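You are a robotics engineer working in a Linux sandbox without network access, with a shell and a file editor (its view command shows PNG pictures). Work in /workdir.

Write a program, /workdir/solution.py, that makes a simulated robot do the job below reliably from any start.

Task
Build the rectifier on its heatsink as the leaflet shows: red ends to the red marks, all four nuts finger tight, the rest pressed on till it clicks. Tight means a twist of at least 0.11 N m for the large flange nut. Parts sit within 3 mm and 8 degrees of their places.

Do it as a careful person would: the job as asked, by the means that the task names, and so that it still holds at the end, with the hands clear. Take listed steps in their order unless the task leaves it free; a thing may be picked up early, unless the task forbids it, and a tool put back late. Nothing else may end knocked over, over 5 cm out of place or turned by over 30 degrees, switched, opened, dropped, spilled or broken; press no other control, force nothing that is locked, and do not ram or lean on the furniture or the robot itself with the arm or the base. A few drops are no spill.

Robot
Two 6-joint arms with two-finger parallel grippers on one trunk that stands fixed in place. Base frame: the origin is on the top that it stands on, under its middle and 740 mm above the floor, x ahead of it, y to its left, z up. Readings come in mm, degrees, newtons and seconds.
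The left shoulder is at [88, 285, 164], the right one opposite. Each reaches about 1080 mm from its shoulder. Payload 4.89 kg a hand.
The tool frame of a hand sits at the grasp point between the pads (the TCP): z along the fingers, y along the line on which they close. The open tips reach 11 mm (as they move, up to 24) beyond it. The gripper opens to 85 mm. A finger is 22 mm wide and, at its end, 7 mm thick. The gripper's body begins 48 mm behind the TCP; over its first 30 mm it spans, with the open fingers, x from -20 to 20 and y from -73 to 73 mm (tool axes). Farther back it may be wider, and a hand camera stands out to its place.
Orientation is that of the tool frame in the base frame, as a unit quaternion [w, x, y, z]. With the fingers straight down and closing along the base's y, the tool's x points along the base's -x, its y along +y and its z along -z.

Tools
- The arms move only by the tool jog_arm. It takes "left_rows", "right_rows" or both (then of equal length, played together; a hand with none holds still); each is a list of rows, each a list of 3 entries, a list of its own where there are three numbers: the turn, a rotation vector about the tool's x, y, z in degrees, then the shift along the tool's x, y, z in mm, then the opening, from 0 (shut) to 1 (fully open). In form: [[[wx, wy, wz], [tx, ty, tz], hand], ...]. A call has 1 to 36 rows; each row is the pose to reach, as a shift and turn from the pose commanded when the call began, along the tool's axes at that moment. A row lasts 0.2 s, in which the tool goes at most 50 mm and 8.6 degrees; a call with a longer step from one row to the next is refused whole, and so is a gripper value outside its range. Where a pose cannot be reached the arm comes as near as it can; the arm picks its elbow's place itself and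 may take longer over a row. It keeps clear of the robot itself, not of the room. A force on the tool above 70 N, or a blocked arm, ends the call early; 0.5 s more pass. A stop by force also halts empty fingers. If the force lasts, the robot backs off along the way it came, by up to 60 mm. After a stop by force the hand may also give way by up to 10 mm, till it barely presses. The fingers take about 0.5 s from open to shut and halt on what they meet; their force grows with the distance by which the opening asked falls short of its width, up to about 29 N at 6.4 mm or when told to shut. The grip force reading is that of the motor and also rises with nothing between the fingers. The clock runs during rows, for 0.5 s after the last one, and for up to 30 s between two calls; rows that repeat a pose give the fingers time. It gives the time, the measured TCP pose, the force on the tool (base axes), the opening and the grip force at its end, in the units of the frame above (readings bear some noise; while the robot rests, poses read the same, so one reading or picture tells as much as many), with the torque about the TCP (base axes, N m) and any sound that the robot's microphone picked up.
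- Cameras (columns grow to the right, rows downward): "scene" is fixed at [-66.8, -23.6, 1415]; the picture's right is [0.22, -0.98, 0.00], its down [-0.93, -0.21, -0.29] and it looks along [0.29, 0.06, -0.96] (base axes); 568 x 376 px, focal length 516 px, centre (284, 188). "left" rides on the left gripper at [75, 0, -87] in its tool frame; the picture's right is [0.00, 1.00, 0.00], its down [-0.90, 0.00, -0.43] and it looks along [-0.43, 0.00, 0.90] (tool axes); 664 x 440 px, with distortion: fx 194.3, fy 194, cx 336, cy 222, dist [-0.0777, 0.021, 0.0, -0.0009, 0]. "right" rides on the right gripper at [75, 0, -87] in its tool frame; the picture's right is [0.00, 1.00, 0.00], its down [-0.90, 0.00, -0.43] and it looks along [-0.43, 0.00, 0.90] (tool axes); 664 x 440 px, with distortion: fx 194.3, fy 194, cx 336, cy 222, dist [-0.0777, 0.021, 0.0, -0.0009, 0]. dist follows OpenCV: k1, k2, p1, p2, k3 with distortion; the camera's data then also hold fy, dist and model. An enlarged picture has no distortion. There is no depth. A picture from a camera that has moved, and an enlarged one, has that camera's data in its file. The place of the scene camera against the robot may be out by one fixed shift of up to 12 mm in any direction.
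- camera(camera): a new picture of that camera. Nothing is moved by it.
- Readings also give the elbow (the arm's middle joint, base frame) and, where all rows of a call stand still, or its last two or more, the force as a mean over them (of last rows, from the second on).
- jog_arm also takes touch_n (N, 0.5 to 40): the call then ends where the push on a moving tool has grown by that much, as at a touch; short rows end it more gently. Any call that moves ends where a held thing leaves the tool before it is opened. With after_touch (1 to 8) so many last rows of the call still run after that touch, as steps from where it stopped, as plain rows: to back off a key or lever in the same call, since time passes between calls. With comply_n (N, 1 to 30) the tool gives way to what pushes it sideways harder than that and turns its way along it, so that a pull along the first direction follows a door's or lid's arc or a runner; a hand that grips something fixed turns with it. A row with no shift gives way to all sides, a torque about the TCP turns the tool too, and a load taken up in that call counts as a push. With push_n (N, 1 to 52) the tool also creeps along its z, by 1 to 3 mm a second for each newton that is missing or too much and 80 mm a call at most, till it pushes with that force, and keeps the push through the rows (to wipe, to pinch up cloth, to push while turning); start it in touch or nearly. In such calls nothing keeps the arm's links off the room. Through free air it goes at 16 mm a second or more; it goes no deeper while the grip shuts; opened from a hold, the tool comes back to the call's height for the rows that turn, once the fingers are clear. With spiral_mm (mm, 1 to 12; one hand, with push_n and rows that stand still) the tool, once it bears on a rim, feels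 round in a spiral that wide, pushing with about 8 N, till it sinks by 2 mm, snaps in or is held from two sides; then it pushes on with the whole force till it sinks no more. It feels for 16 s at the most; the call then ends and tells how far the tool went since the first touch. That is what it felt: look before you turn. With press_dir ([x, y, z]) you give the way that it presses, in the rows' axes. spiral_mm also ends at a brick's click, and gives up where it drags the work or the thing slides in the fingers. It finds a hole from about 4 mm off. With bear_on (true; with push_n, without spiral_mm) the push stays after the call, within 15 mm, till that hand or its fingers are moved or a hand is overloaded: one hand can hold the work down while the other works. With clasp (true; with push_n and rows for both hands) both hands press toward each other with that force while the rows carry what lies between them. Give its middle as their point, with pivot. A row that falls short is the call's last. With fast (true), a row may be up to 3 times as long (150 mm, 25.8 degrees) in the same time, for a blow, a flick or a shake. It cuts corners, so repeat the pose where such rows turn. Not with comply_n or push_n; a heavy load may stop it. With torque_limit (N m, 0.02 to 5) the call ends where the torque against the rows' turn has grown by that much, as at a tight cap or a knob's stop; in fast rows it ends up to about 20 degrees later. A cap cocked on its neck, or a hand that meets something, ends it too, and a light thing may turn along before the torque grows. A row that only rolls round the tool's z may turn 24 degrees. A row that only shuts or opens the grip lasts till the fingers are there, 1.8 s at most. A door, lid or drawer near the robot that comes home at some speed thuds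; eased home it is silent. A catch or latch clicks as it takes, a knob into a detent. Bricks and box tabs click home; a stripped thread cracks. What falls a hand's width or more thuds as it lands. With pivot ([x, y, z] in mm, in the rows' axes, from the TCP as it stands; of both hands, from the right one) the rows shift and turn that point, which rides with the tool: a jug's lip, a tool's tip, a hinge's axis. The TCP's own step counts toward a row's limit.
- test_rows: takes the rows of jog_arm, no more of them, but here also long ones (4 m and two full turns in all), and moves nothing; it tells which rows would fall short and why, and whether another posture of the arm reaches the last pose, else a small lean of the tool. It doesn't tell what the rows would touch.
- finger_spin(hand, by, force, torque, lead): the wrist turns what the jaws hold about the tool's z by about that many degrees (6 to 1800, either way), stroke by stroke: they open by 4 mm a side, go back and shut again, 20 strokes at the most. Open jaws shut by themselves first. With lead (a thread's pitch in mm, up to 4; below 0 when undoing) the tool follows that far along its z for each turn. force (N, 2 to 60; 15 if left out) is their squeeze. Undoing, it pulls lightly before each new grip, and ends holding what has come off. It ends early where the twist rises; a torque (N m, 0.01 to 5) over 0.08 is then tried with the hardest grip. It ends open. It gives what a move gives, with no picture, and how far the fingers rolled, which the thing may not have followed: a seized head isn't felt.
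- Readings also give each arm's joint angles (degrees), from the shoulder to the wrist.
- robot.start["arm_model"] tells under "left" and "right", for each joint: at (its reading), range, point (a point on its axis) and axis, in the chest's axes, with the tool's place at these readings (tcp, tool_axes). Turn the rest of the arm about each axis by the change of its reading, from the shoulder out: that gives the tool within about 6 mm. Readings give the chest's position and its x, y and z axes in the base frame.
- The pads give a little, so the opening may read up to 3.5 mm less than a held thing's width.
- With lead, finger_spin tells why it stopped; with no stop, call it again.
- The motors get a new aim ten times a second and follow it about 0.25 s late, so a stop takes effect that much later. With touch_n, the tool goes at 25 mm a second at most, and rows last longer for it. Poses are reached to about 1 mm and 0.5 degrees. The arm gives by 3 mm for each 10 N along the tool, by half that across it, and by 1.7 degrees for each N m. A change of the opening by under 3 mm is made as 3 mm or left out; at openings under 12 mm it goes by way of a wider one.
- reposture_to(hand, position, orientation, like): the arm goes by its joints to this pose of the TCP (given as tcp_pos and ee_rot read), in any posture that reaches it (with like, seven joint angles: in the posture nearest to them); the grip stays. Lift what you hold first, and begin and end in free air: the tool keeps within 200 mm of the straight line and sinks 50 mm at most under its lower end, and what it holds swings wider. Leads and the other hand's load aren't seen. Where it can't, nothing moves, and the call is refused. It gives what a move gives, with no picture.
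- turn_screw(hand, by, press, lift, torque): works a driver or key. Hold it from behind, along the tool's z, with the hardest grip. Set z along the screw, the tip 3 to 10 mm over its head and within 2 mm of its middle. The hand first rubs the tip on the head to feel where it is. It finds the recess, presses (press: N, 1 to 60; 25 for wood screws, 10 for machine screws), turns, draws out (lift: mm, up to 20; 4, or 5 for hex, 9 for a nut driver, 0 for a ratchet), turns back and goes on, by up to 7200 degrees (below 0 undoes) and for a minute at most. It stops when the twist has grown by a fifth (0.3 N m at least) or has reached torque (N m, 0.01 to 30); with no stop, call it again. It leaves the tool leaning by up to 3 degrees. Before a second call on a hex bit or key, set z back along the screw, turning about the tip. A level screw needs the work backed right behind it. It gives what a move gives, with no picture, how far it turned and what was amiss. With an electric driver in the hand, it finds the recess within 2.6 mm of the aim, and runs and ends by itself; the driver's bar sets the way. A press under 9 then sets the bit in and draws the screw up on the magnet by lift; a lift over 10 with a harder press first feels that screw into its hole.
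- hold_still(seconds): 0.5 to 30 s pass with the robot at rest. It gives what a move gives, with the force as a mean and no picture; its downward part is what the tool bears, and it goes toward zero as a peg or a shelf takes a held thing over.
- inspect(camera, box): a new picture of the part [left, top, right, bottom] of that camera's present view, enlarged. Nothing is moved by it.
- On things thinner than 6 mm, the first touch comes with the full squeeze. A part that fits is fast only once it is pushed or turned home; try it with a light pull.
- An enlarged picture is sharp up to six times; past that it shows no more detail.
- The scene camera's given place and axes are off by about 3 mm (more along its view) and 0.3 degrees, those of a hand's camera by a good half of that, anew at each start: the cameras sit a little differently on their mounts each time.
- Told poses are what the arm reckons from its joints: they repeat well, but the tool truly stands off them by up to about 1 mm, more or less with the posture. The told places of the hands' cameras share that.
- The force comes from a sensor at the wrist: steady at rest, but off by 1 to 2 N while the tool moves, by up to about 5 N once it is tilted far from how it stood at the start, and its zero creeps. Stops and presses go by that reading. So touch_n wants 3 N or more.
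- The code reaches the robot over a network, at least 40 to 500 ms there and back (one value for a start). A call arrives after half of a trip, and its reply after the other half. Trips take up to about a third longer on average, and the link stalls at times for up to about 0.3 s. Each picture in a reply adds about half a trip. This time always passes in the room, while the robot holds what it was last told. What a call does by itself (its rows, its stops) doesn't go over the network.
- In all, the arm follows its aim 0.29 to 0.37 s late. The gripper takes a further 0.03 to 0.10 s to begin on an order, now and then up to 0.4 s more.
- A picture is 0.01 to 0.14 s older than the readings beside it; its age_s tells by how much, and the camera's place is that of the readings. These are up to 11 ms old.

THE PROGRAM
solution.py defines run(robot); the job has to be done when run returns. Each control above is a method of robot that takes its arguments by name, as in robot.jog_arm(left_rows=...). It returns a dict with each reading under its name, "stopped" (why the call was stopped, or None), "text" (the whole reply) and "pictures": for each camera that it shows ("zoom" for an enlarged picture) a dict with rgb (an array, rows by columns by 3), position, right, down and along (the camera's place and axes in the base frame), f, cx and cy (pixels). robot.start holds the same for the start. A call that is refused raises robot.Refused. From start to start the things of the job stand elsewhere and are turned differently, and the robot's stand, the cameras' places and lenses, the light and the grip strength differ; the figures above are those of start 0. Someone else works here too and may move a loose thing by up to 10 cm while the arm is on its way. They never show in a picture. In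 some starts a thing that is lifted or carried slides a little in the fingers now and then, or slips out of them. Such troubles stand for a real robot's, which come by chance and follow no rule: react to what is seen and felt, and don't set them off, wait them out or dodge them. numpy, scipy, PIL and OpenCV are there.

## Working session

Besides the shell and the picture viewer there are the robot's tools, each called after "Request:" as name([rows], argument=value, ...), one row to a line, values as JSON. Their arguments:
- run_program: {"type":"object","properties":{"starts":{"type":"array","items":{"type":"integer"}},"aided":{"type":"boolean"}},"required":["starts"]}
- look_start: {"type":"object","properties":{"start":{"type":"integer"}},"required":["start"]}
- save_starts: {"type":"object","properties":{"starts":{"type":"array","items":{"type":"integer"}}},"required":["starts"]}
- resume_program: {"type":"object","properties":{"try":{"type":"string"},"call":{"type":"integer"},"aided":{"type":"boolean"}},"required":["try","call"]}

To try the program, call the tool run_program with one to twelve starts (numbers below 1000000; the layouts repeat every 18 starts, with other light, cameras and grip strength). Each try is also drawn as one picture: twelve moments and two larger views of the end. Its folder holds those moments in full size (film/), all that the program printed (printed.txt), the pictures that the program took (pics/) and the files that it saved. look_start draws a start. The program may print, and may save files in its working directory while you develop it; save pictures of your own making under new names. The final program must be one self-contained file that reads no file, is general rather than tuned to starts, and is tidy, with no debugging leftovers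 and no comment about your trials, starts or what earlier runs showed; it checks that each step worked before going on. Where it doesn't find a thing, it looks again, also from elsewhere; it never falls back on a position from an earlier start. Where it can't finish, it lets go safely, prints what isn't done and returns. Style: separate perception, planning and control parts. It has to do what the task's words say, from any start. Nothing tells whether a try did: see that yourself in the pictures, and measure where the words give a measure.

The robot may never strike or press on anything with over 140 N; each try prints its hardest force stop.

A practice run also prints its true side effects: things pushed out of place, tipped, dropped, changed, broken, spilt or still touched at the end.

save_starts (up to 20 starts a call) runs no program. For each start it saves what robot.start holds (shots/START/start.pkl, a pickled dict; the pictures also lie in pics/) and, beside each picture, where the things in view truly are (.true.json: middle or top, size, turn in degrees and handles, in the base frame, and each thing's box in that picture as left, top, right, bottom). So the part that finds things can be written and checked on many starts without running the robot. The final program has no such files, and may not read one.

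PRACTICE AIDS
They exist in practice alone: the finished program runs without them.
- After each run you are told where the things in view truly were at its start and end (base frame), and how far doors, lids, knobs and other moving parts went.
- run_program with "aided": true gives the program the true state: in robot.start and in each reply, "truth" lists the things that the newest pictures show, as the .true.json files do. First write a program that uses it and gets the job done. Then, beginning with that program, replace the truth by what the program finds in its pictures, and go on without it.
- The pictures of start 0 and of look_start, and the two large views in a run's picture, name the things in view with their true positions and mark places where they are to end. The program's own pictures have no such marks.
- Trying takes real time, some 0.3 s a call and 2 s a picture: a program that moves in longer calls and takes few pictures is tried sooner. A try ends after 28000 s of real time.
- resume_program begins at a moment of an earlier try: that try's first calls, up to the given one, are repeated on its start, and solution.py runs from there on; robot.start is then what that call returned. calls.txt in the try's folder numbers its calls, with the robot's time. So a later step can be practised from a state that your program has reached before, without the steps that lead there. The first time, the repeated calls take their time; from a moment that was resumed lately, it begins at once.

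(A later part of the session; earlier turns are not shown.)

```bash
cd /workdir && ls -la . src dev && wc -l src/* dev/*.py && cat src/00_head.py src/10_shapes.py
```

```text
.:
total 44
drwxr-xr-x  9 agent agent 4096 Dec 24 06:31 .
drwxr-xr-x 22 root  root  4096 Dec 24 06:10 ..
drwxr-xr-x  2 agent agent 4096 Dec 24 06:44 dev
drwxr-xr-x  2 agent agent 4096 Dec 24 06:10 pics
drwxr-xr-x  9 agent agent 4096 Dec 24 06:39 runs
drwxr-xr-x 38 agent agent 4096 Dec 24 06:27 shots
-rw-r--r--  1 agent agent 4999 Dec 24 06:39 solution.py
drwxr-xr-x  2 agent agent 4096 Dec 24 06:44 src
drwxr-xr-x  3 agent agent 4096 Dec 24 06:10 start0
drwxr-xr-x  2 agent agent 4096 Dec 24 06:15 v

dev:
total 68
drwxr-xr-x 2 agent agent 4096 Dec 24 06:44 .
drwxr-xr-x 9 agent agent 4096 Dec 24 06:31 ..
-rw-r--r-- 1 agent agent 3930 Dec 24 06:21 base.py
-rw-r--r-- 1 agent agent  286 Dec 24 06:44 build.py
-rw-r--r-- 1 agent agent 2408 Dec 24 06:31 fit1.pkl
-rw-r--r-- 1 agent agent 5317 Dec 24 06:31 lib.py
-rw-r--r-- 1 agent agent  893 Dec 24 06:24 ml.py
-rw-r--r-- 1 agent agent  580 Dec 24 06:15 mont.py
-rw-r--r-- 1 agent agent 1742 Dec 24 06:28 t1.py
-rw-r--r-- 1 agent agent  479 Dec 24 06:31 t2.py
-rw-r--r-- 1 agent agent 3022 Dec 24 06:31 t3.py
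-rw-r--r-- 1 agent agent 2167 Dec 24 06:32 t4.py
-rw-r--r-- 1 agent agent 1837 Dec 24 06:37 t5.py
-rw-r--r-- 1 agent agent  593 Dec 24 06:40 t6.py
-rw-r--r-- 1 agent agent  837 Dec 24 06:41 t7.py
-rw-r--r-- 1 agent agent 1115 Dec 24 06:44 t8.py

src:
total 56
drwxr-xr-x 2 agent agent 4096 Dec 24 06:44 .
drwxr-xr-x 9 agent agent 4096 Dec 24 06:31 ..
-rw-r--r-- 1 agent agent 1702 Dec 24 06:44 00_head.py
-rw-r--r-- 1 agent agent 6433 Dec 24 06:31 10_shapes.py
-rw-r--r-- 1 agent agent 7498 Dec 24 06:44 12_parts.py
-rw-r--r-- 1 agent agent 6297 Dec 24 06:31 20_view.py
-rw-r--r-- 1 agent agent 3927 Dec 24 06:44 22_fit.py
-rw-r--r-- 1 agent agent 5777 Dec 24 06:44 30_kinematics.py
-rw-r--r-- 1 agent agent 5661 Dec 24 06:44 40_control.py
   70 src/00_head.py
  130 src/10_shapes.py
  153 src/12_parts.py
  137 src/20_view.py
   83 src/22_fit.py
  109 src/30_kinematics.py
  125 src/40_control.py
   77 dev/base.py
    7 dev/build.py
   88 dev/lib.py
   15 dev/ml.py
   13 dev/mont.py
   26 dev/t1.py
    8 dev/t2.py
   32 dev/t3.py
   21 dev/t4.py
   27 dev/t5.py
   12 dev/t6.py
   11 dev/t7.py
   16 dev/t8.py
 1160 total
"""Builds the welder's rectifier on its heatsink, in the order of the leaflet.

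Lengths are in mm, angles in degrees, poses are 4 x 4 matrices in the base frame.
The file has five parts: shapes, perception, planning, control and the job itself.
"""
import copy
import functools
import itertools
import math

import cv2
import numpy as np
from scipy.spatial import ConvexHull
from scipy.spatial.transform import Rotation

X, Y, Z = np.eye(3)


def unit(v):
    v = np.asarray(v, float)
    return v / np.linalg.norm(v, axis=-1, keepdims=True)


def turn(vector):
    """Rotation matrix of a rotation vector in degrees."""
    return Rotation.from_rotvec(np.asarray(vector, float), degrees=True).as_matrix()


def turn_vector(matrix):
    return Rotation.from_matrix(matrix[:3, :3]).as_rotvec(degrees=True)


def pose(position=(0, 0, 0), rotation=None):
    result = np.eye(4)
    result[:3, 3] = position
    if rotation is not None:
        result[:3, :3] = rotation
    return result


def inverse(frame):
    return pose(-frame[:3, :3].T @ frame[:3, 3], frame[:3, :3].T)


def apply(frame, points):
    return np.asarray(points, float) @ frame[:3, :3].T + frame[:3, 3]


def shifted(frame, offset):
    return pose(frame[:3, 3] + offset, frame[:3, :3])


def angle_between(a, b):
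    return math.degrees(math.acos(np.clip(unit(a) @ unit(b), -1, 1)))


def wrap(angle, period=360.0):
    return (angle + period / 2) % period - period / 2


def heading(vector):
    return math.degrees(math.atan2(vector[1], vector[0]))


def gap(a, b):
    """Distance and angle between two poses."""
    return (np.linalg.norm(a[:3, 3] - b[:3, 3]),
            np.linalg.norm(turn_vector(a[:3, :3].T @ b[:3, :3])))


# ======================================================================================
# Shapes: the parts as convex solids, flat marks and holes
# ======================================================================================

class Solid:
    """A convex solid of one colour, with its faces and edges."""

    def __init__(self, points, colour, drawn=True):
        self.points, self.colour, self.drawn = np.asarray(points, float), colour, drawn
        planes = []
        for plane in ConvexHull(self.points).equations:
            if not any(np.abs(plane - known).max() < 1e-4 for known in planes):
                planes.append(plane)
        self.planes = np.array(planes)
        self.faces, sides = [], {}
        for number, plane in enumerate(self.planes):
            corners = np.flatnonzero(np.abs(self.points @ plane[:3] + plane[3]) < 1e-3)
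            spokes = self.points[corners] - self.points[corners].mean(0)
            across = np.cross(plane[:3], spokes[0])
            corners = corners[np.argsort(np.arctan2(spokes @ across, spokes @ spokes[0]))]
            self.faces.append(corners)
            for a, b in zip(corners, np.roll(corners, -1)):
                sides.setdefault((min(a, b), max(a, b)), []).append(number)
        self.edges = [(a, b, *pair) for (a, b), pair in sides.items() if len(pair) == 2]

    def hides(self, points, eye):
        """Which of the points lie behind this solid, seen from the eye."""
        depth = points @ self.planes[:, :3].T + self.planes[:, 3] + 0.04
        slope = (self.planes[:, :3] @ eye + self.planes[:, 3] + 0.04) - depth
        crossing = -depth / np.where(np.abs(slope) < 1e-9, 1e-9, slope)
        enter = np.where(slope < 0, crossing, 0).max(1)
        leave = np.where(slope >= 0, crossing, 1).min(1)
        return enter < leave


class Mark:
    """A convex outline on a face that looks up (or down); with a depth, the rim of a hole."""

    def __init__(self, outline, z, colour=None, depth=0.0, facing=1):
        self.points = np.c_[outline, np.full(len(outline), float(z))]
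        self.colour, self.depth, self.normal = colour, depth, facing * Z

    def shows(self, points, eye):
        """Which points at the bottom of the hole are seen through its mouth."""
        share = (self.points[0, 2] - points[:, 2]) / (eye[2] - points[:, 2])
        through = points[:, :2] + share[:, None] * (eye[:2] - points[:, :2])
        corner = self.points[:, :2]
        side = np.roll(corner, -1, 0) - corner
        inward = unit(np.c_[-side[:, 1], side[:, 0]])
        return (through @ inward.T - (corner * inward).sum(1)).min(1) > 0.15


def block(xs, ys, zs, colour, bevel=0.0, drawn=True):
    middle = np.array([np.mean(xs), np.mean(ys), np.mean(zs)])
    half = np.abs([xs[1] - xs[0], ys[1] - ys[0], zs[1] - zs[0]]) / 2
    signs = np.array(list(itertools.product((-1, 1), repeat=3)))
    halves = [half - bevel * (1 - axis) for axis in np.eye(3)] if bevel else [half]
    return Solid(np.vstack([middle + signs * h for h in halves]), colour, drawn)


def circle(radius, x=0.0, y=0.0, sides=24):
    angles = np.arange(sides) * 2 * np.pi / sides
    return np.c_[x + radius * np.cos(angles), y + radius * np.sin(angles)]


def oblong(width, length, x=0.0, y=0.0):
    return np.array([[-1, -1], [1, -1], [1, 1], [-1, 1]]) * [width / 2, length / 2] + [x, y]


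def turned(profile, colour, x=0.0, y=0.0, sides=24):
    """A solid of revolution from (radius, height) pairs."""
    return Solid(np.vstack([np.c_[circle(r, x, y, sides), np.full(sides, z)]
                            for r, z in profile]), colour)


class Shape:
    """Solids and marks in one frame, with points sampled along all their edges."""

    def __init__(self, solids, marks=(), spacing=1.5):
        self.solids, self.marks = list(solids), list(marks)
        corners, edges = [], []
        for solid in self.solids:
            first = len(corners)
            corners.extend(solid.points)
            if solid.drawn:
                edges += [(first + a, first + b, solid.planes[f, :3], solid.planes[g, :3], -1)
                          for a, b, f, g in solid.edges]
        for number, mark in enumerate(self.marks):
            for sunk in {0.0, mark.depth}:
                first, count = len(corners), len(mark.points)
                corners.extend(mark.points - sunk * mark.normal)
                edges += [(first + k, first + (k + 1) % count, mark.normal, mark.normal,
                           number if sunk else -1) for k in range(count)]
        self.corners = np.array(corners)
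        samples = []
        for a, b, *rest in edges:
            count = max(1, round(np.linalg.norm(self.corners[a] - self.corners[b]) / spacing))
            samples += [(a, b, (k + 0.5) / count, *rest) for k in range(count)]
        self.start, self.end, self.share, self.left, self.right, self.hole = (
            np.array(column) for column in zip(*samples))
        run = self.corners[self.end] - self.corners[self.start]
        self.points = self.corners[self.start] + self.share[:, None] * run
        self.tangents = unit(run)
        self.sharp = ((self.left * self.right).sum(1) < 0.9) | np.all(self.left == self.right, 1)
        self.hull = self.corners[ConvexHull(self.corners).vertices]
        self.low, self.high = self.hull.min(0), self.hull.max(0)
        self.middle = (self.low + self.high) / 2
        self.radius = np.linalg.norm(self.hull - self.middle, axis=1).max()

    def hides(self, points, eye):
        hidden = np.zeros(len(points), bool)
        for solid in self.solids:
            hidden |= solid.hides(points, eye)
        return hidden

    def visible(self, eye):
        """Numbers of the edge samples that can be seen from the eye (in the shape's frame)."""
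        sight = unit(eye - self.points)
        left, right = (self.left * sight).sum(1) > 0.02, (self.right * sight).sum(1) > 0.02
        seen = np.flatnonzero(np.where(self.sharp, left | right, left ^ right)
                              & (np.abs((self.tangents * sight).sum(1)) < 0.97))
        tested = self.points[seen]
        clear = np.ones(len(seen), bool)
        for number in set(self.hole[seen]) - {-1}:
            inside, mark = self.hole[seen] == number, self.marks[number]
            clear[inside] = mark.shows(tested[inside], eye)
            tested[inside] += mark.depth * mark.normal
        return seen[clear & ~self.hides(tested, eye)]
```

```bash
cd /workdir && cat src/12_parts.py src/20_view.py
```

```text
def module_shape():
    solids = [block((-17, 17), (-47, 47), (0, 5), None),
              block((-17, 17), (-33, 33), (3, 25), "black", 2.0),
              block((-17.1, 17.1), (-33.4, -30.6), (12, 24.2), "red", 0.6)]
    holes = []
    for side in (-1, 1):
        solids += [block((-10.9, 10.9), (side * 11.1, side * 28.9), (25, 25.8), "brass"),
                   turned([(4, 25.8), (4, 34.6), (3.05, 36.5)], "brass", 0, side * 20, 16)]
        holes.append(Mark(circle(2.85, 0, side * 41, 16), 5, depth=5))
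    return Shape(solids, holes, 2.0)


def link_shape(sleeve):
    tab = [(67 + x * thick, y * wide, z) for x in (-1, 1) for y in (-1, 1)
           for thick, wide, z in ((1.5, 10, 18), (1.5, 10, 40.3), (0.3, 8.6, 42.3))]
    return Shape([block((-70, 45), (-10, 10), (0, 3), "copper"),
                  block((45, 63.5), (-10.4, 10.4), (0, 3.2), sleeve),
                  block((63.5, 70.5), (-12, 12), (0, 18), sleeve, 1.0),
                  Solid(tab, "copper")],
                 [Mark(circle(4.55, x, 0, 20), 3, "hole", depth=3) for x in LINK_HOLES], 2.0)


def capacitor_shape():
    foot = [(x * (7 - cut), y * (15.5 - cut), z) for x in (-1, 1) for y in (-1, 1)
            for cut, z in ((1.0, 0), (0, 1.3), (0, 9))]
    return Shape([Solid(foot, "yellow"), block((-7, 7), (-15.5, 15.5), (7, 25.8), "yellow", 2.0)],
                 spacing=1.2)


def switch_shape():
    return Shape([turned([(7.2, 0), (8, 1.2), (8, 6.8)], None),
                  turned([(8, 6.8), (8, 17.8), (7, 19)], "white"),
                  turned([(2.55, 19), (2.55, 19.3)], "red", sides=16)], spacing=1.2)


def nut_shape():
    return Shape([turned([(8.8, 0), (8.8, 1.1), (6.4, 2.4)], "steel"),
                  turned([(7.52, 1.5), (7.52, 11)], "steel", sides=6)],
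                 [Mark(circle(4.15, sides=16), 11, "hole"),
                  Mark(circle(4.15, sides=16), 0, "hole", facing=-1)], 1.0)


def boot_shape():
    return Shape([block((-6, 6), (-13.8, 13.8), (0, 24.5), "red"),
                  block((-6, 6), (-13.9, 13.9), (24.5, 27.5), "red", 0.8)], spacing=1.2)


def sensor_shape():
    clips = [block((-6, 6), (side * 13.5, side * 17.5), (15, 17), "white") for side in (-1, 1)]
    return Shape([block((-11, 11), (-19, 19), (0, 15), "blue")] + clips,
                 [Mark(oblong(3.6, 20.6), 15, "hole")], 1.2)


def heatsink_shape():
    """In its frame z = 0 is the top face, and the red marks lie toward -y."""
    solids = [block((-99.1, 99.1), (-64.1, 64.1), (-4, 0), None),
              block((-88.55, -67.45), (-55.05, -16.95), (0, 8), None),
              block((66, 90), (23, 47), (0, 6), None)]
    marks = [Mark(oblong(14.4, 31.4, -78, -36), 8, depth=8), Mark(circle(8.2, 78, 35), 6, depth=6)]
    for x in (-36, 36):
        marks += [Mark(oblong(24, 8, x, -57), 0.05, "red"), Mark(oblong(31, 70, x), 0.05)]
        solids += [turned([(2.6, 0), (2.6, 8), (1.05, 11)], None, x, y, 8) for y in (-41, 41)]
    return Shape(solids, marks, 2.5)


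def rest_shape():
    return Shape([block((-51, -39), (-50, 50), (0, 14), "wood"),
                  block((39, 51), (-50, 50), (0, 14), "wood"),
                  block((-39, 39), (-12, 12), (0, 4), "wood")], spacing=3.0)


def tip_reach(width):
    """How far the finger tips reach beyond the TCP at an opening."""
    return 25.0 - 57.15 * (1 - math.sqrt(1 - ((width / 2 - 5.6) / 57.15) ** 2))


def pads_shape(width):
    """The two finger pads at an opening, in the tool's frame."""
    tip, inner = tip_reach(width), width / 2 + 0.1
    outline = ((11, tip - 37.3), (11, tip - 3.4), (8.4, tip))
    return Shape([Solid([(k * x, side * (inner + y), z) for x, z in outline for k in (-1, 1)
                         for y in layer], None)
                  for side in (-1, 1) for layer in ((0, 1.56), (1.56, 6.6))], spacing=1.2)


@functools.lru_cache(maxsize=None)
def hand_shape(width):
    """The whole gripper with its camera at an opening, in the tool's frame."""
    tip, inner = tip_reach(width), width / 2
    solids = [block((-20, 20), (-42, 42), (-105, -48), None),
              block((-56, 38), (-38, 38), (-150, -82), None),
              block((38, 98), (-21, 21), (-126, -84), None)]
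    for side in (-1, 1):
        linkage = ((12, inner, tip - 38), (12, inner + 16, tip - 38), (13, inner + 32, tip - 43),
                   (19.5, 63 + width / 8, tip - 92), (19.5, 7, -80), (19.5, inner, tip - 48))
        solids += [block((-11, 11), (side * inner, side * (inner + 6.7)), (tip - 38, tip), None),
                   block((-8, 8), (side * (inner + 6), side * (inner + 13.5)), (tip - 38, tip - 6), None),
                   Solid([(k * x, side * y, z) for x, y, z in linkage for k in (-1, 1)], None)]
    return Shape(solids, spacing=5.0)


class Grip:
    """Where a part can be pinched: the point between the finger tips, the line of closing
    and the width there. A grip that is `fitting` also suits putting the part in its place."""

    def __init__(self, point, axis, width, fitting=True):
        self.point, self.axis = np.array(point, float), unit(axis)
        self.width, self.fitting = width, fitting


class Kind:
    """A kind of part. `period` is the turn about its z after which it looks the same (0: any),
    `ups` are the directions in its frame that can point up when it lies on the bench."""

    def __init__(self, name, shape, colour, period, grips=(), ups=(Z,), count=1):
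        self.name, self.shape, self.colour, self.period = name, shape, colour, period
        self.grips, self.ups, self.count = grips, ups, count


LINK_HOLES = (-54.0, 18.0)
LINK_GRIPS = (Grip((67, 0, 20), X, 3.0), Grip((-12, 0, 0.7), Y, 20.0, fitting=False))
LINK_UPS = (Z, unit((0.018, 1, 0)), unit((0.018, -1, 0)), unit((0.28, 0, -1)))
BOX_UPS = (Z, X, Y, -Z)

MODULE = Kind("diode module", module_shape(), "brass", 360,
              (Grip((0, 0, 7), X, 34.0), Grip((0, 18, 7), X, 34.0, False),
               Grip((0, -18, 7), X, 34.0, False), Grip((0, 0, 12), Y, 66.4, False)),
              (Z, X, -X, -Z), count=2)
CAPACITOR = Kind("snubber capacitor", capacitor_shape(), "yellow", 180,
                 (Grip((0, 0, 11), Y, 31.0), Grip((0, 0, 11), X, 14.0)), BOX_UPS)
SWITCH = Kind("thermal switch", switch_shape(), "white", 0,
              [Grip((0, 0, 8.5), turn(Z * angle) @ X, 16.0) for angle in range(0, 180, 30)],
              (Z, X, -Z))
BLACK_LINK = Kind("black sleeved link", link_shape("black"), "copper", 360, LINK_GRIPS, LINK_UPS)
RED_LINK = Kind("red sleeved link", link_shape("red"), "copper", 360, LINK_GRIPS, LINK_UPS)
NUT = Kind("large flange nut", nut_shape(), "steel", 60,
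           [Grip((0, 0, 3.2), turn(Z * angle) @ X, 13.0) for angle in (30, 90, 150)],
           (Z, unit((0, 1, -0.23)), -Z), count=4)
BOOT = Kind("terminal boot", boot_shape(), "red", 180,
            (Grip((0, 0, 8), X, 12.0), Grip((0, 0, 8), Y, 27.6)), BOX_UPS)
SENSOR = Kind("current sensor", sensor_shape(), "blue", 180,
              (Grip((0, 0, 2.5), X, 22.0), Grip((0, 0, 2.5), Y, 38.0)), BOX_UPS)
LINK_REST = Kind("link rest", rest_shape(), "wood", 180)
KINDS = (MODULE, CAPACITOR, SWITCH, BLACK_LINK, RED_LINK, NUT, BOOT, SENSOR, LINK_REST)

HEATSINK = heatsink_shape()
HEATSINK_TOP = 46.0
HEATSINK_BODY = Shape([block((-106, 106), (-75, 75), (-HEATSINK_TOP, -22), None),
                       block((-100, 100), (-65, 65), (-22, 0), None)] + HEATSINK.solids[1:],
                      spacing=6.0)
PAD_TOP, LINK_THICKNESS, COLLAR_TOP, STUD_TOP, PITCH = 25.8, 3.0, 18.0, 36.5, 1.25


# ======================================================================================
# Perception: pictures, colours and the fitting of shapes
# ======================================================================================

class View:
    """One picture and its camera. `mount` corrects the told place of the camera."""

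    def __init__(self, picture, mount=None, tool=None, opening=None):
        self.rgb = np.ascontiguousarray(picture["rgb"])
        self.height, self.width = self.rgb.shape[:2]
        axes = np.array([picture["right"], picture["down"], picture["along"]], float).T
        self.told = pose(picture["position"], Rotation.from_matrix(axes).as_matrix())
        self.mount = np.eye(4) if mount is None else mount
        self.focal = np.array([picture["f"], picture.get("fy", picture["f"])], float)
        self.centre = np.array([picture["cx"], picture["cy"]], float) - 0.5
        self.distortion = picture.get("dist")
        self.tool, self.opening = tool, opening
        self.smooth = cv2.GaussianBlur(self.rgb.astype(np.float32), (0, 0), 0.8)

    @property
    def camera(self):
        return self.told @ self.mount

    @property
    def eye(self):
        return self.camera[:3, 3]

    def project(self, points):
        local = apply(inverse(self.camera), points)
        flat = local[..., :2] / np.maximum(local[..., 2:], 1.0)
        if self.distortion is not None:
            flat = distort(flat, self.distortion)
        return flat * self.focal + self.centre

    def ray(self, pixels):
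        flat = (np.asarray(pixels, float) - self.centre) / self.focal
        if self.distortion is not None:
            seen = flat.copy()
            for _ in range(12):
                flat = flat + 0.7 * (seen - distort(flat, self.distortion))
        return np.concatenate([flat, np.ones_like(flat[..., :1])], -1) @ self.camera[:3, :3].T

    def on_level(self, pixels, z):
        """The points at height z that show at these pixels."""
        ray = self.ray(pixels)
        return self.eye + ray * (z - self.eye[2]) / np.minimum(ray[..., 2:], -1e-6)

    def contains(self, pixels, margin=0):
        return ((pixels >= margin) & (pixels <= np.array([self.width, self.height]) - 1 - margin)).all(-1)

    def scale(self, point):
        """Pixels per mm at a point."""
        return self.focal[0] / max(apply(inverse(self.camera), point)[2], 1.0)


def distort(flat, coefficients):
    k1, k2, p1, p2, k3 = coefficients
    x, y = flat[..., 0], flat[..., 1]
    r2 = np.minimum(x * x + y * y, 9.0)
    gain = 1 + r2 * (k1 + r2 * (k2 + r2 * k3))
    return np.stack([x * gain + 2 * p1 * x * y + p2 * (r2 + 2 * x * x),
                     y * gain + p1 * (r2 + 2 * y * y) + 2 * p2 * x * y], -1)


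def lookup(image, pixels):
    """Bilinear values of an image at pixels of shape (rows, columns, 2)."""
    return cv2.remap(image, pixels.astype(np.float32), None, cv2.INTER_LINEAR,
                     borderMode=cv2.BORDER_REPLICATE)


class EdgeMatch:
    """The edges of a shape at a pose, paired with the nearest edges of one picture."""

    def __init__(self, view, shape, where, reach, covers=()):
        self.view = view
        index = shape.visible(apply(inverse(where), view.eye))
        points = apply(where, shape.points[index])
        pixels = view.project(points)
        keep = view.contains(pixels, 3)
        for cover, cover_pose in covers:
            back = inverse(cover_pose)
            keep[keep] = ~cover.hides(apply(back, points[keep]), apply(back, view.eye))
        self.index, self.points, pixels = index[keep], points[keep], pixels[keep]
        self.count = len(self.index)
        self.offset = self.strength = np.zeros(0)
        self.normals = self.targets = np.zeros((0, 2))
        if not self.count:
            return
        ahead = view.project(self.points + 0.2 * shape.tangents[self.index] @ where[:3, :3].T)
        along = unit(ahead - pixels)
        self.normals = np.c_[-along[:, 1], along[:, 0]]
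        self.offset, self.strength = self._search(pixels, along, reach)
        self.targets = pixels + self.offset[:, None] * self.normals

    def _search(self, pixels, along, reach):
        steps = np.arange(-math.ceil(reach) - 2, math.ceil(reach) + 3)
        line = pixels[:, None] + steps[:, None] * self.normals[:, None]
        profile = np.mean([lookup(self.view.smooth, line + k * along[:, None])
                           for k in (-2, 0, 2)], 0)
        slope = np.linalg.norm(profile[:, 2:] - profile[:, :-2], axis=2)
        level = profile.mean(2)
        before, peak, after = slope[:, :-2], slope[:, 1:-1], slope[:, 2:]
        contrast = peak / (level[:, 2:-2] + 40.0)
        steps = steps[2:-2]
        merit = (np.sqrt(np.minimum(contrast, 0.25)) * ((peak >= before) & (peak > after))
                 * (contrast > 0.03) * np.exp(-0.5 * (steps / (0.6 * reach + 0.5)) ** 2))
        rows, best = np.arange(len(pixels)), merit.argmax(1)
        before, peak, after = before[rows, best], peak[rows, best], after[rows, best]
        fine = 0.5 * (after - before) / np.maximum(2 * peak - before - after, 1e-6)
        strength = np.clip(contrast[rows, best] / 0.15, 0, 1) * (merit[rows, best] > 0)
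        return steps[best] + np.clip(fine, -0.5, 0.5), strength

    def weights(self, reach):
        return self.strength * np.clip(1 - (self.offset / (1.2 * reach)) ** 2, 0, 1) ** 2

    def gradients(self):
        """How each pixel moves along its normal as its point moves in the camera's frame."""
        local = apply(inverse(self.view.camera), self.points)
        depth = local[:, 2:]
        sideways = self.normals * self.view.focal / depth
        return local, np.c_[sideways, -(sideways * local[:, :2] / depth).sum(1)]

    def pose_jacobian(self, pivot):
        push = self.gradients()[1] @ self.view.camera[:3, :3].T
        return np.c_[push, np.radians(np.cross(self.points - pivot, push))]

    def mount_jacobian(self):
        local, push = self.gradients()
        return -np.c_[push, np.radians(np.cross(local, push))]


def nudged(where, step, pivot):
    """A pose shifted by step[:3] and turned by step[3:] about the pivot."""
    rotation = turn(step[3:])
    return pose(pivot + step[:3] + rotation @ (where[:3, 3] - pivot), rotation @ where[:3, :3])
```

```bash
cd /workdir && cat src/22_fit.py src/30_kinematics.py src/40_control.py
```

```text
EDGE_WEIGHT = 0.15
FINE_REACHES = (8, 6, 4, 3, 2, 2)


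class Fit:
    """A fitted pose, with the share of the shape's visible edges that the pictures bear out."""

    def __init__(self, where, matches, covariance):
        self.pose, self.covariance = where, covariance
        self.count = sum(match.count for match in matches)
        good = sum(((np.abs(m.offset) < 1.2) & (m.strength > 0.2)).sum() for m in matches)
        self.share = good / max(self.count, 1)


def spread(shifts, turns, axes=np.eye(3)):
    """Information matrix of a pose known to within these shifts and turns along the axes."""
    both = np.kron(np.eye(2), axes)
    return both @ np.diag(1 / np.square(np.r_[shifts, turns])) @ both.T


def fit_pose(views, shape, start, information, reaches=FINE_REACHES, covers=None, prior=None):
    """Moves a shape till its edges lie on those of the pictures. `information` tells how well
    `prior` (or the start) is known; `covers` gives for a view what may hide the shape."""
    where, prior = start, start if prior is None else prior
    for reach in (*reaches, None):
        matches = [EdgeMatch(view, shape, where, reach or 2, covers(view) if covers else ())
                   for view in views]
        pivot = apply(where, shape.middle)
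        error = np.r_[pivot - apply(prior, shape.middle), turn_vector(where[:3, :3] @ prior[:3, :3].T)]
        normal, pull = information.copy(), -information @ error
        for match in matches:
            if match.count:
                jacobian = match.pose_jacobian(pivot)
                weights = match.weights(reach or 2) * EDGE_WEIGHT / max(1, (reach or 2) / 3) ** 2
                normal += jacobian.T @ (jacobian * weights[:, None])
                pull += jacobian.T @ (weights * match.offset)
        if reach is None:
            return Fit(where, matches, np.linalg.inv(normal))
        where = nudged(where, np.linalg.solve(normal, pull), pivot)


def fit_mount(pad_views, views, shape, where):
    """Finds how the camera truly sits on its hand, from pictures of the hand's own pads and of
    one fixed shape from several sides. Gives the mount, the shape's pose and the worst share."""
    mount, start = np.eye(4), where
    pads = [pads_shape(view.opening) for view in pad_views]
    known = np.diag(1 / np.square([2.5] * 3 + [0.2] * 3 + [10, 10, 1.0, 0.15, 0.15, 3]))
    for reach in (24, 18, 12, 9, 6, 4, 3, 2, 2):
        normal = known.copy()
        pull = -known @ np.r_[mount[:3, 3], turn_vector(mount), where[:3, 3] - start[:3, 3],
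                              turn_vector(where[:3, :3] @ start[:3, :3].T)]
        shares = []
        for view, own in itertools.zip_longest([*pad_views, *views], pads):
            view.mount = mount
            match = (EdgeMatch(view, own, view.tool, reach) if own else
                     EdgeMatch(view, shape, where, reach, hand_cover(view)))
            if not match.count:
                continue
            moves = np.zeros((match.count, 6)) if own else match.pose_jacobian(where[:3, 3])
            jacobian = np.c_[match.mount_jacobian(), moves]
            weights = match.weights(reach) * EDGE_WEIGHT / max(1, reach / 3) ** 2
            normal += jacobian.T @ (jacobian * weights[:, None])
            pull += jacobian.T @ (weights * match.offset)
            shares.append(Fit(where, [match], None).share)
        step = np.linalg.solve(normal, pull)
        mount = mount @ pose(step[:3], turn(step[3:6]))
        where = nudged(where, step[6:], where[:3, 3])
    return mount, where, shares


def hand_cover(view):
    """The gripper that carries a view's camera, as something that hides what lies behind."""
    if view.tool is None:
        return []
    return [(fingers_shape(round(view.opening)), view.tool)]


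@functools.lru_cache(maxsize=None)
def fingers_shape(width):
    solids = hand_shape(width).solids
    return Shape(solids[:1] + solids[3:], spacing=50.0)


# ======================================================================================
# Planning: the arms' postures, clearances and paths
# ======================================================================================

FINGERS_DOWN = np.diag([-1.0, 1.0, -1.0])
UPPER_ARM, FOREARM, SIDE_STEP, WRIST_STEP, TOOL_LENGTH = 425.0, 392.0, 134.0, 100.0, 242.0


def pointing_down(yaw, lean=0.0):
    """Tool orientation turned by yaw about the vertical and leaned about its closing line."""
    return turn(Z * yaw) @ FINGERS_DOWN @ turn(Y * lean)


def beads(start, end, radius, count):
    return np.c_[np.linspace(start, end, count), np.full(count, radius)]


def sphere_gap(a, b):
    return (np.linalg.norm(a[:, None, :3] - b[None, :, :3], axis=2) - a[:, None, 3] - b[None, :, 3]).min()


MAST = np.vstack([beads((0, 0, 0), (0, 0, 70), 52, 3), beads((-85, 0, 100), (48, 0, 100), 32, 7),
                  beads((0, 0, 100), (-240, 0, 1100), 24, 36)])
HAND_BEADS = np.array([(0, 0, -142, 42), (-8, 0, -105, 48), (80, 0, -100, 30), (0, 0, -65, 30),
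                       (0, 45, -75, 28), (0, -45, -75, 28), (0, 38, -38, 25), (0, -38, -38, 25),
                       (0, 20, 0, 22), (0, -20, 0, 22)], float)


class Linkage:
    """One arm. A posture is (swing, reach, height, pitch, bend, roll): the first joint, the place
    of the first wrist joint in the arm's plane, and the three angles of the wrist."""

    def __init__(self, model, chest):
        self.base = np.array(model["point"][0], float) + chest
        self.mirror = np.array([1.0, math.copysign(1, model["axis"][0][2]), 1.0])
        self.limits = np.array([model["range"][k] for k in (0, 1, 3, 4, 5, 6)], float)

    def posture(self, tool):
        """The posture that puts the tool at a pose, or None."""
        along, across = tool[:3, 2] * self.mirror, tool[:3, 0] * self.mirror
        wrist = (tool[:3, 3] - self.base) * self.mirror - TOOL_LENGTH * along
        radius = math.hypot(wrist[0], wrist[1])
        if radius < SIDE_STEP + 10:
            return None
        swing = heading(wrist) - math.degrees(math.asin(SIDE_STEP / radius))
        ahead, side = self._plane(swing)
        bend = -math.asin(np.clip(along @ side, -1, 1))
        hang = along + side * math.sin(bend)
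        pitch = math.atan2(-hang @ ahead, -hang[2])
        link = math.cos(pitch) * ahead - math.sin(pitch) * Z
        first = wrist - WRIST_STEP * link
        roll = math.atan2(-np.cross(link, across) @ along, -link @ across)
        return np.array([wrap(swing), first @ ahead, first[2], *np.degrees([pitch, bend, roll])])

    @staticmethod
    def _plane(swing):
        c, s = math.cos(math.radians(swing)), math.sin(math.radians(swing))
        return np.array([c, s, 0]), np.array([-s, c, 0])

    def joints(self, posture):
        """The six joint angles of a posture, or None beyond the arm's span."""
        swing, reach, height, pitch, bend, roll = posture
        cosine = (reach ** 2 + height ** 2 - UPPER_ARM ** 2 - FOREARM ** 2) / (2 * UPPER_ARM * FOREARM)
        if abs(cosine) > 1:
            return None
        elbow = math.acos(cosine)
        lift = math.atan2(reach, height) - math.atan2(FOREARM * math.sin(elbow), UPPER_ARM + FOREARM * cosine)
        lift, elbow = math.degrees(lift), math.degrees(elbow)
        return np.array([swing, lift, elbow, lift + elbow - pitch, 90 + bend, roll])

    def allows(self, posture):
        joints = None if posture is None else self.joints(posture)
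        margin = np.array([2, 2, 1, 2, 2, 2])
        return (joints is not None and joints[2] > 14 and abs(posture[4]) < 66
                and np.all(joints > self.limits[:, 0] + margin)
                and np.all(joints < self.limits[:, 1] - margin))

    def _wrist(self, posture):
        ahead, side = self._plane(posture[0])
        pitch, bend, roll = np.radians(posture[3:])
        link = math.cos(pitch) * ahead - math.sin(pitch) * Z
        along = -(math.sin(pitch) * ahead + math.cos(pitch) * Z) * math.cos(bend) - side * math.sin(bend)
        across = -link * math.cos(roll) - np.cross(along, link) * math.sin(roll)
        return ahead, side, link, along, across, posture[1] * ahead + posture[2] * Z

    def tool(self, posture):
        _, side, link, along, across, first = self._wrist(posture)
        point = first + SIDE_STEP * side + WRIST_STEP * link + TOOL_LENGTH * along
        along, across = along * self.mirror, across * self.mirror
        return pose(self.base + point * self.mirror, np.array([across, np.cross(along, across), along]).T)

    def spheres(self, posture):
        """The arm as spheres: (base and upper arm, elbow and forearm, wrist, hand)."""
        ahead, side, link, along, _, first = self._wrist(posture)
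        lift = math.radians(self.joints(posture)[1])
        elbow = UPPER_ARM * (math.sin(lift) * ahead + math.cos(lift) * Z)
        second, third = first + SIDE_STEP * side, first + SIDE_STEP * side + WRIST_STEP * link
        groups = [np.vstack([beads(-self.base[2] * Z, -self.base[2] * Z, 76, 1),
                             beads(-110 * Z, 20 * Z, 62, 4), beads(40 * side, 158 * side, 62, 4),
                             beads(138 * side, elbow + 138 * side, 53, 11)]),
                  np.vstack([beads(elbow + 20 * side, elbow + 150 * side, 58, 4),
                             beads(elbow + 7 * side, first + 7 * side, 41, 12)]),
                  np.vstack([beads(first - 6 * side, second, 42, 5), beads(second - 20 * link, third, 42, 5),
                             beads(third - 20 * along, third + 70 * along, 42, 4)])]
        for group in groups:
            group[:, :3] = self.base + group[:, :3] * self.mirror
        return (*groups, np.c_[apply(self.tool(posture), HAND_BEADS[:, :3]), HAND_BEADS[:, 3]])


# ======================================================================================
# Control: moving the arms and taking pictures
# ======================================================================================

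FULL_OPENING = 85.0
POSE_SCATTER = np.diag(np.square([0.4] * 3 + [0.2] * 3))


class Setback(Exception):
    """A step did not work out; the job may try it again in another way."""


class Arm:
    """One arm with its gripper and camera. The rows of a call count from the commanded pose,
    which is not told, so `aim` estimates it from the rows given and the poses measured."""

    def __init__(self, robot, side):
        self.robot, self.side = robot, side
        self.linkage = Linkage(robot.start["arm_model"][side], np.array(robot.start["chest position"]))
        self.read(robot.start)
        self.hand = min(1.0, self.width / FULL_OPENING)
        self.forget_aim()
        self.lens = View(robot.start["pictures"][side])
        self.lens_on_tool = inverse(self.tool) @ self.lens.told
        self.mount = np.eye(4)
        self.load = None

    def read(self, reply):
        self.reply = reply
        w, x, y, z = reply[self.side + "_ee_rot"]
        self.tool = pose(reply[self.side + "_tcp_pos"], Rotation.from_quat([x, y, z, w]).as_matrix())
        self.width = max(0.0, reply[self.side + "_grip_width"])
        self.force = np.array(reply[self.side + "_wrist_force"], float)
        self.torque = np.array(reply[self.side + "_ft_torque"], float)
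        return reply

    @property
    def posture(self):
        return self.linkage.posture(self.tool)

    def forget_aim(self):
        self.aim, self.doubt = self.tool.copy(), POSE_SCATTER.copy()

    def _learn_aim(self, target):
        carry = np.eye(6)
        carry[:3, 3:] = np.radians(np.cross(np.eye(3), target[:3, 3] - self.aim[:3, 3]).T)
        doubt = carry @ self.doubt @ carry.T + 0.01 * POSE_SCATTER
        miss = np.r_[self.tool[:3, 3] - target[:3, 3], turn_vector(self.tool[:3, :3] @ target[:3, :3].T)]
        if np.linalg.norm(self.force) > 4.0:
            self.aim, self.doubt = target, doubt
        elif miss @ np.linalg.solve(doubt + POSE_SCATTER, miss) > 40:
            self.forget_aim()
        else:
            gain = doubt @ np.linalg.inv(doubt + POSE_SCATTER)
            self.aim, self.doubt = nudged(target, gain @ miss, target[:3, 3]), doubt - gain @ doubt

    def jog(self, poses, **options):
        """One call through the poses. Tells whether it ran to its end."""
        steps = [inverse(self.aim) @ target for target in poses]
        rows = [[turn_vector(step).tolist(), step[:3, 3].tolist(), self.hand] for step in steps]
        reply = self.read(self.robot.jog_arm(**{self.side + "_rows": rows}, **options))
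        if reply["stopped"] or "push_n" in options or "comply_n" in options:
            self.forget_aim()
        else:
            self._learn_aim(poses[-1])
        return not reply["stopped"]

    def follow(self, poses, **options):
        """Goes through the poses in as many calls as it takes. Tells whether all ran."""
        poses = list(poses)
        while poses:
            count = 1
            while count < min(36, len(poses)) and gap(self.aim, poses[count])[1] < 150:
                count += 1
            if not self.jog(poses[:count], **options):
                return False
            if count < len(poses) and gap(self.tool, poses[count])[0] > 48:
                return False
            poses = poses[count:]
        return True

    def slide(self, target, step=30.0, **options):
        """Goes straight to a pose."""
        distance, angle = gap(self.aim, target)
        count = max(1, math.ceil(max(distance / step, angle / 7.5)))
        swing = turn_vector(self.aim[:3, :3].T @ target[:3, :3])
        return self.follow([pose(self.aim[:3, 3] + share * (target[:3, 3] - self.aim[:3, 3]),
                                 self.aim[:3, :3] @ turn(share * swing))
                            for share in np.arange(1, count + 1) / count], **options)

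    def open_to(self, width):
        self.hand = float(np.clip(width / FULL_OPENING, 0, 1))
        self.jog([self.aim])

    def rest(self, seconds=0.5):
        self.read(self.robot.hold_still(seconds=seconds))

    def predicted_view(self, tool):
        """The hand's whole picture as it would be with the tool at a pose."""
        view = copy.copy(self.lens)
        view.told, view.mount = tool @ self.lens_on_tool, self.mount
        return view

    def _view(self, picture):
        view = View(picture, self.mount, opening=self.width)
        view.tool = pose(self.tool[:3, 3], view.told[:3, :3] @ self.lens_on_tool[:3, :3].T)
        return view

    def look(self, box=None):
        """A picture of the whole view, or an enlarged one of a box in it."""
        if box is None:
            return self._view(self.robot.camera(camera=self.side)["pictures"][self.side])
        return self._view(self.robot.inspect(camera=self.side, box=box)["pictures"]["zoom"])

    def look_at(self, points, margin=8.0):
        """An enlarged picture that just takes in the points, with a margin in mm."""
        whole = self.predicted_view(self.tool)
        pixels, size = whole.project(points), np.array([whole.width, whole.height], float)
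        low, high = np.clip(pixels.min(0), 0, size), np.clip(pixels.max(0), 0, size)
        extent = high - low + 2 * margin * whole.scale(np.mean(points, 0))
        half = size / 2 * np.clip((extent / size).max(), 1 / 6, 1)
        middle = np.clip((low + high) / 2, half, size - half)
        return self.look([int(round(v)) for v in (*(middle - half), *(middle + half))])
```

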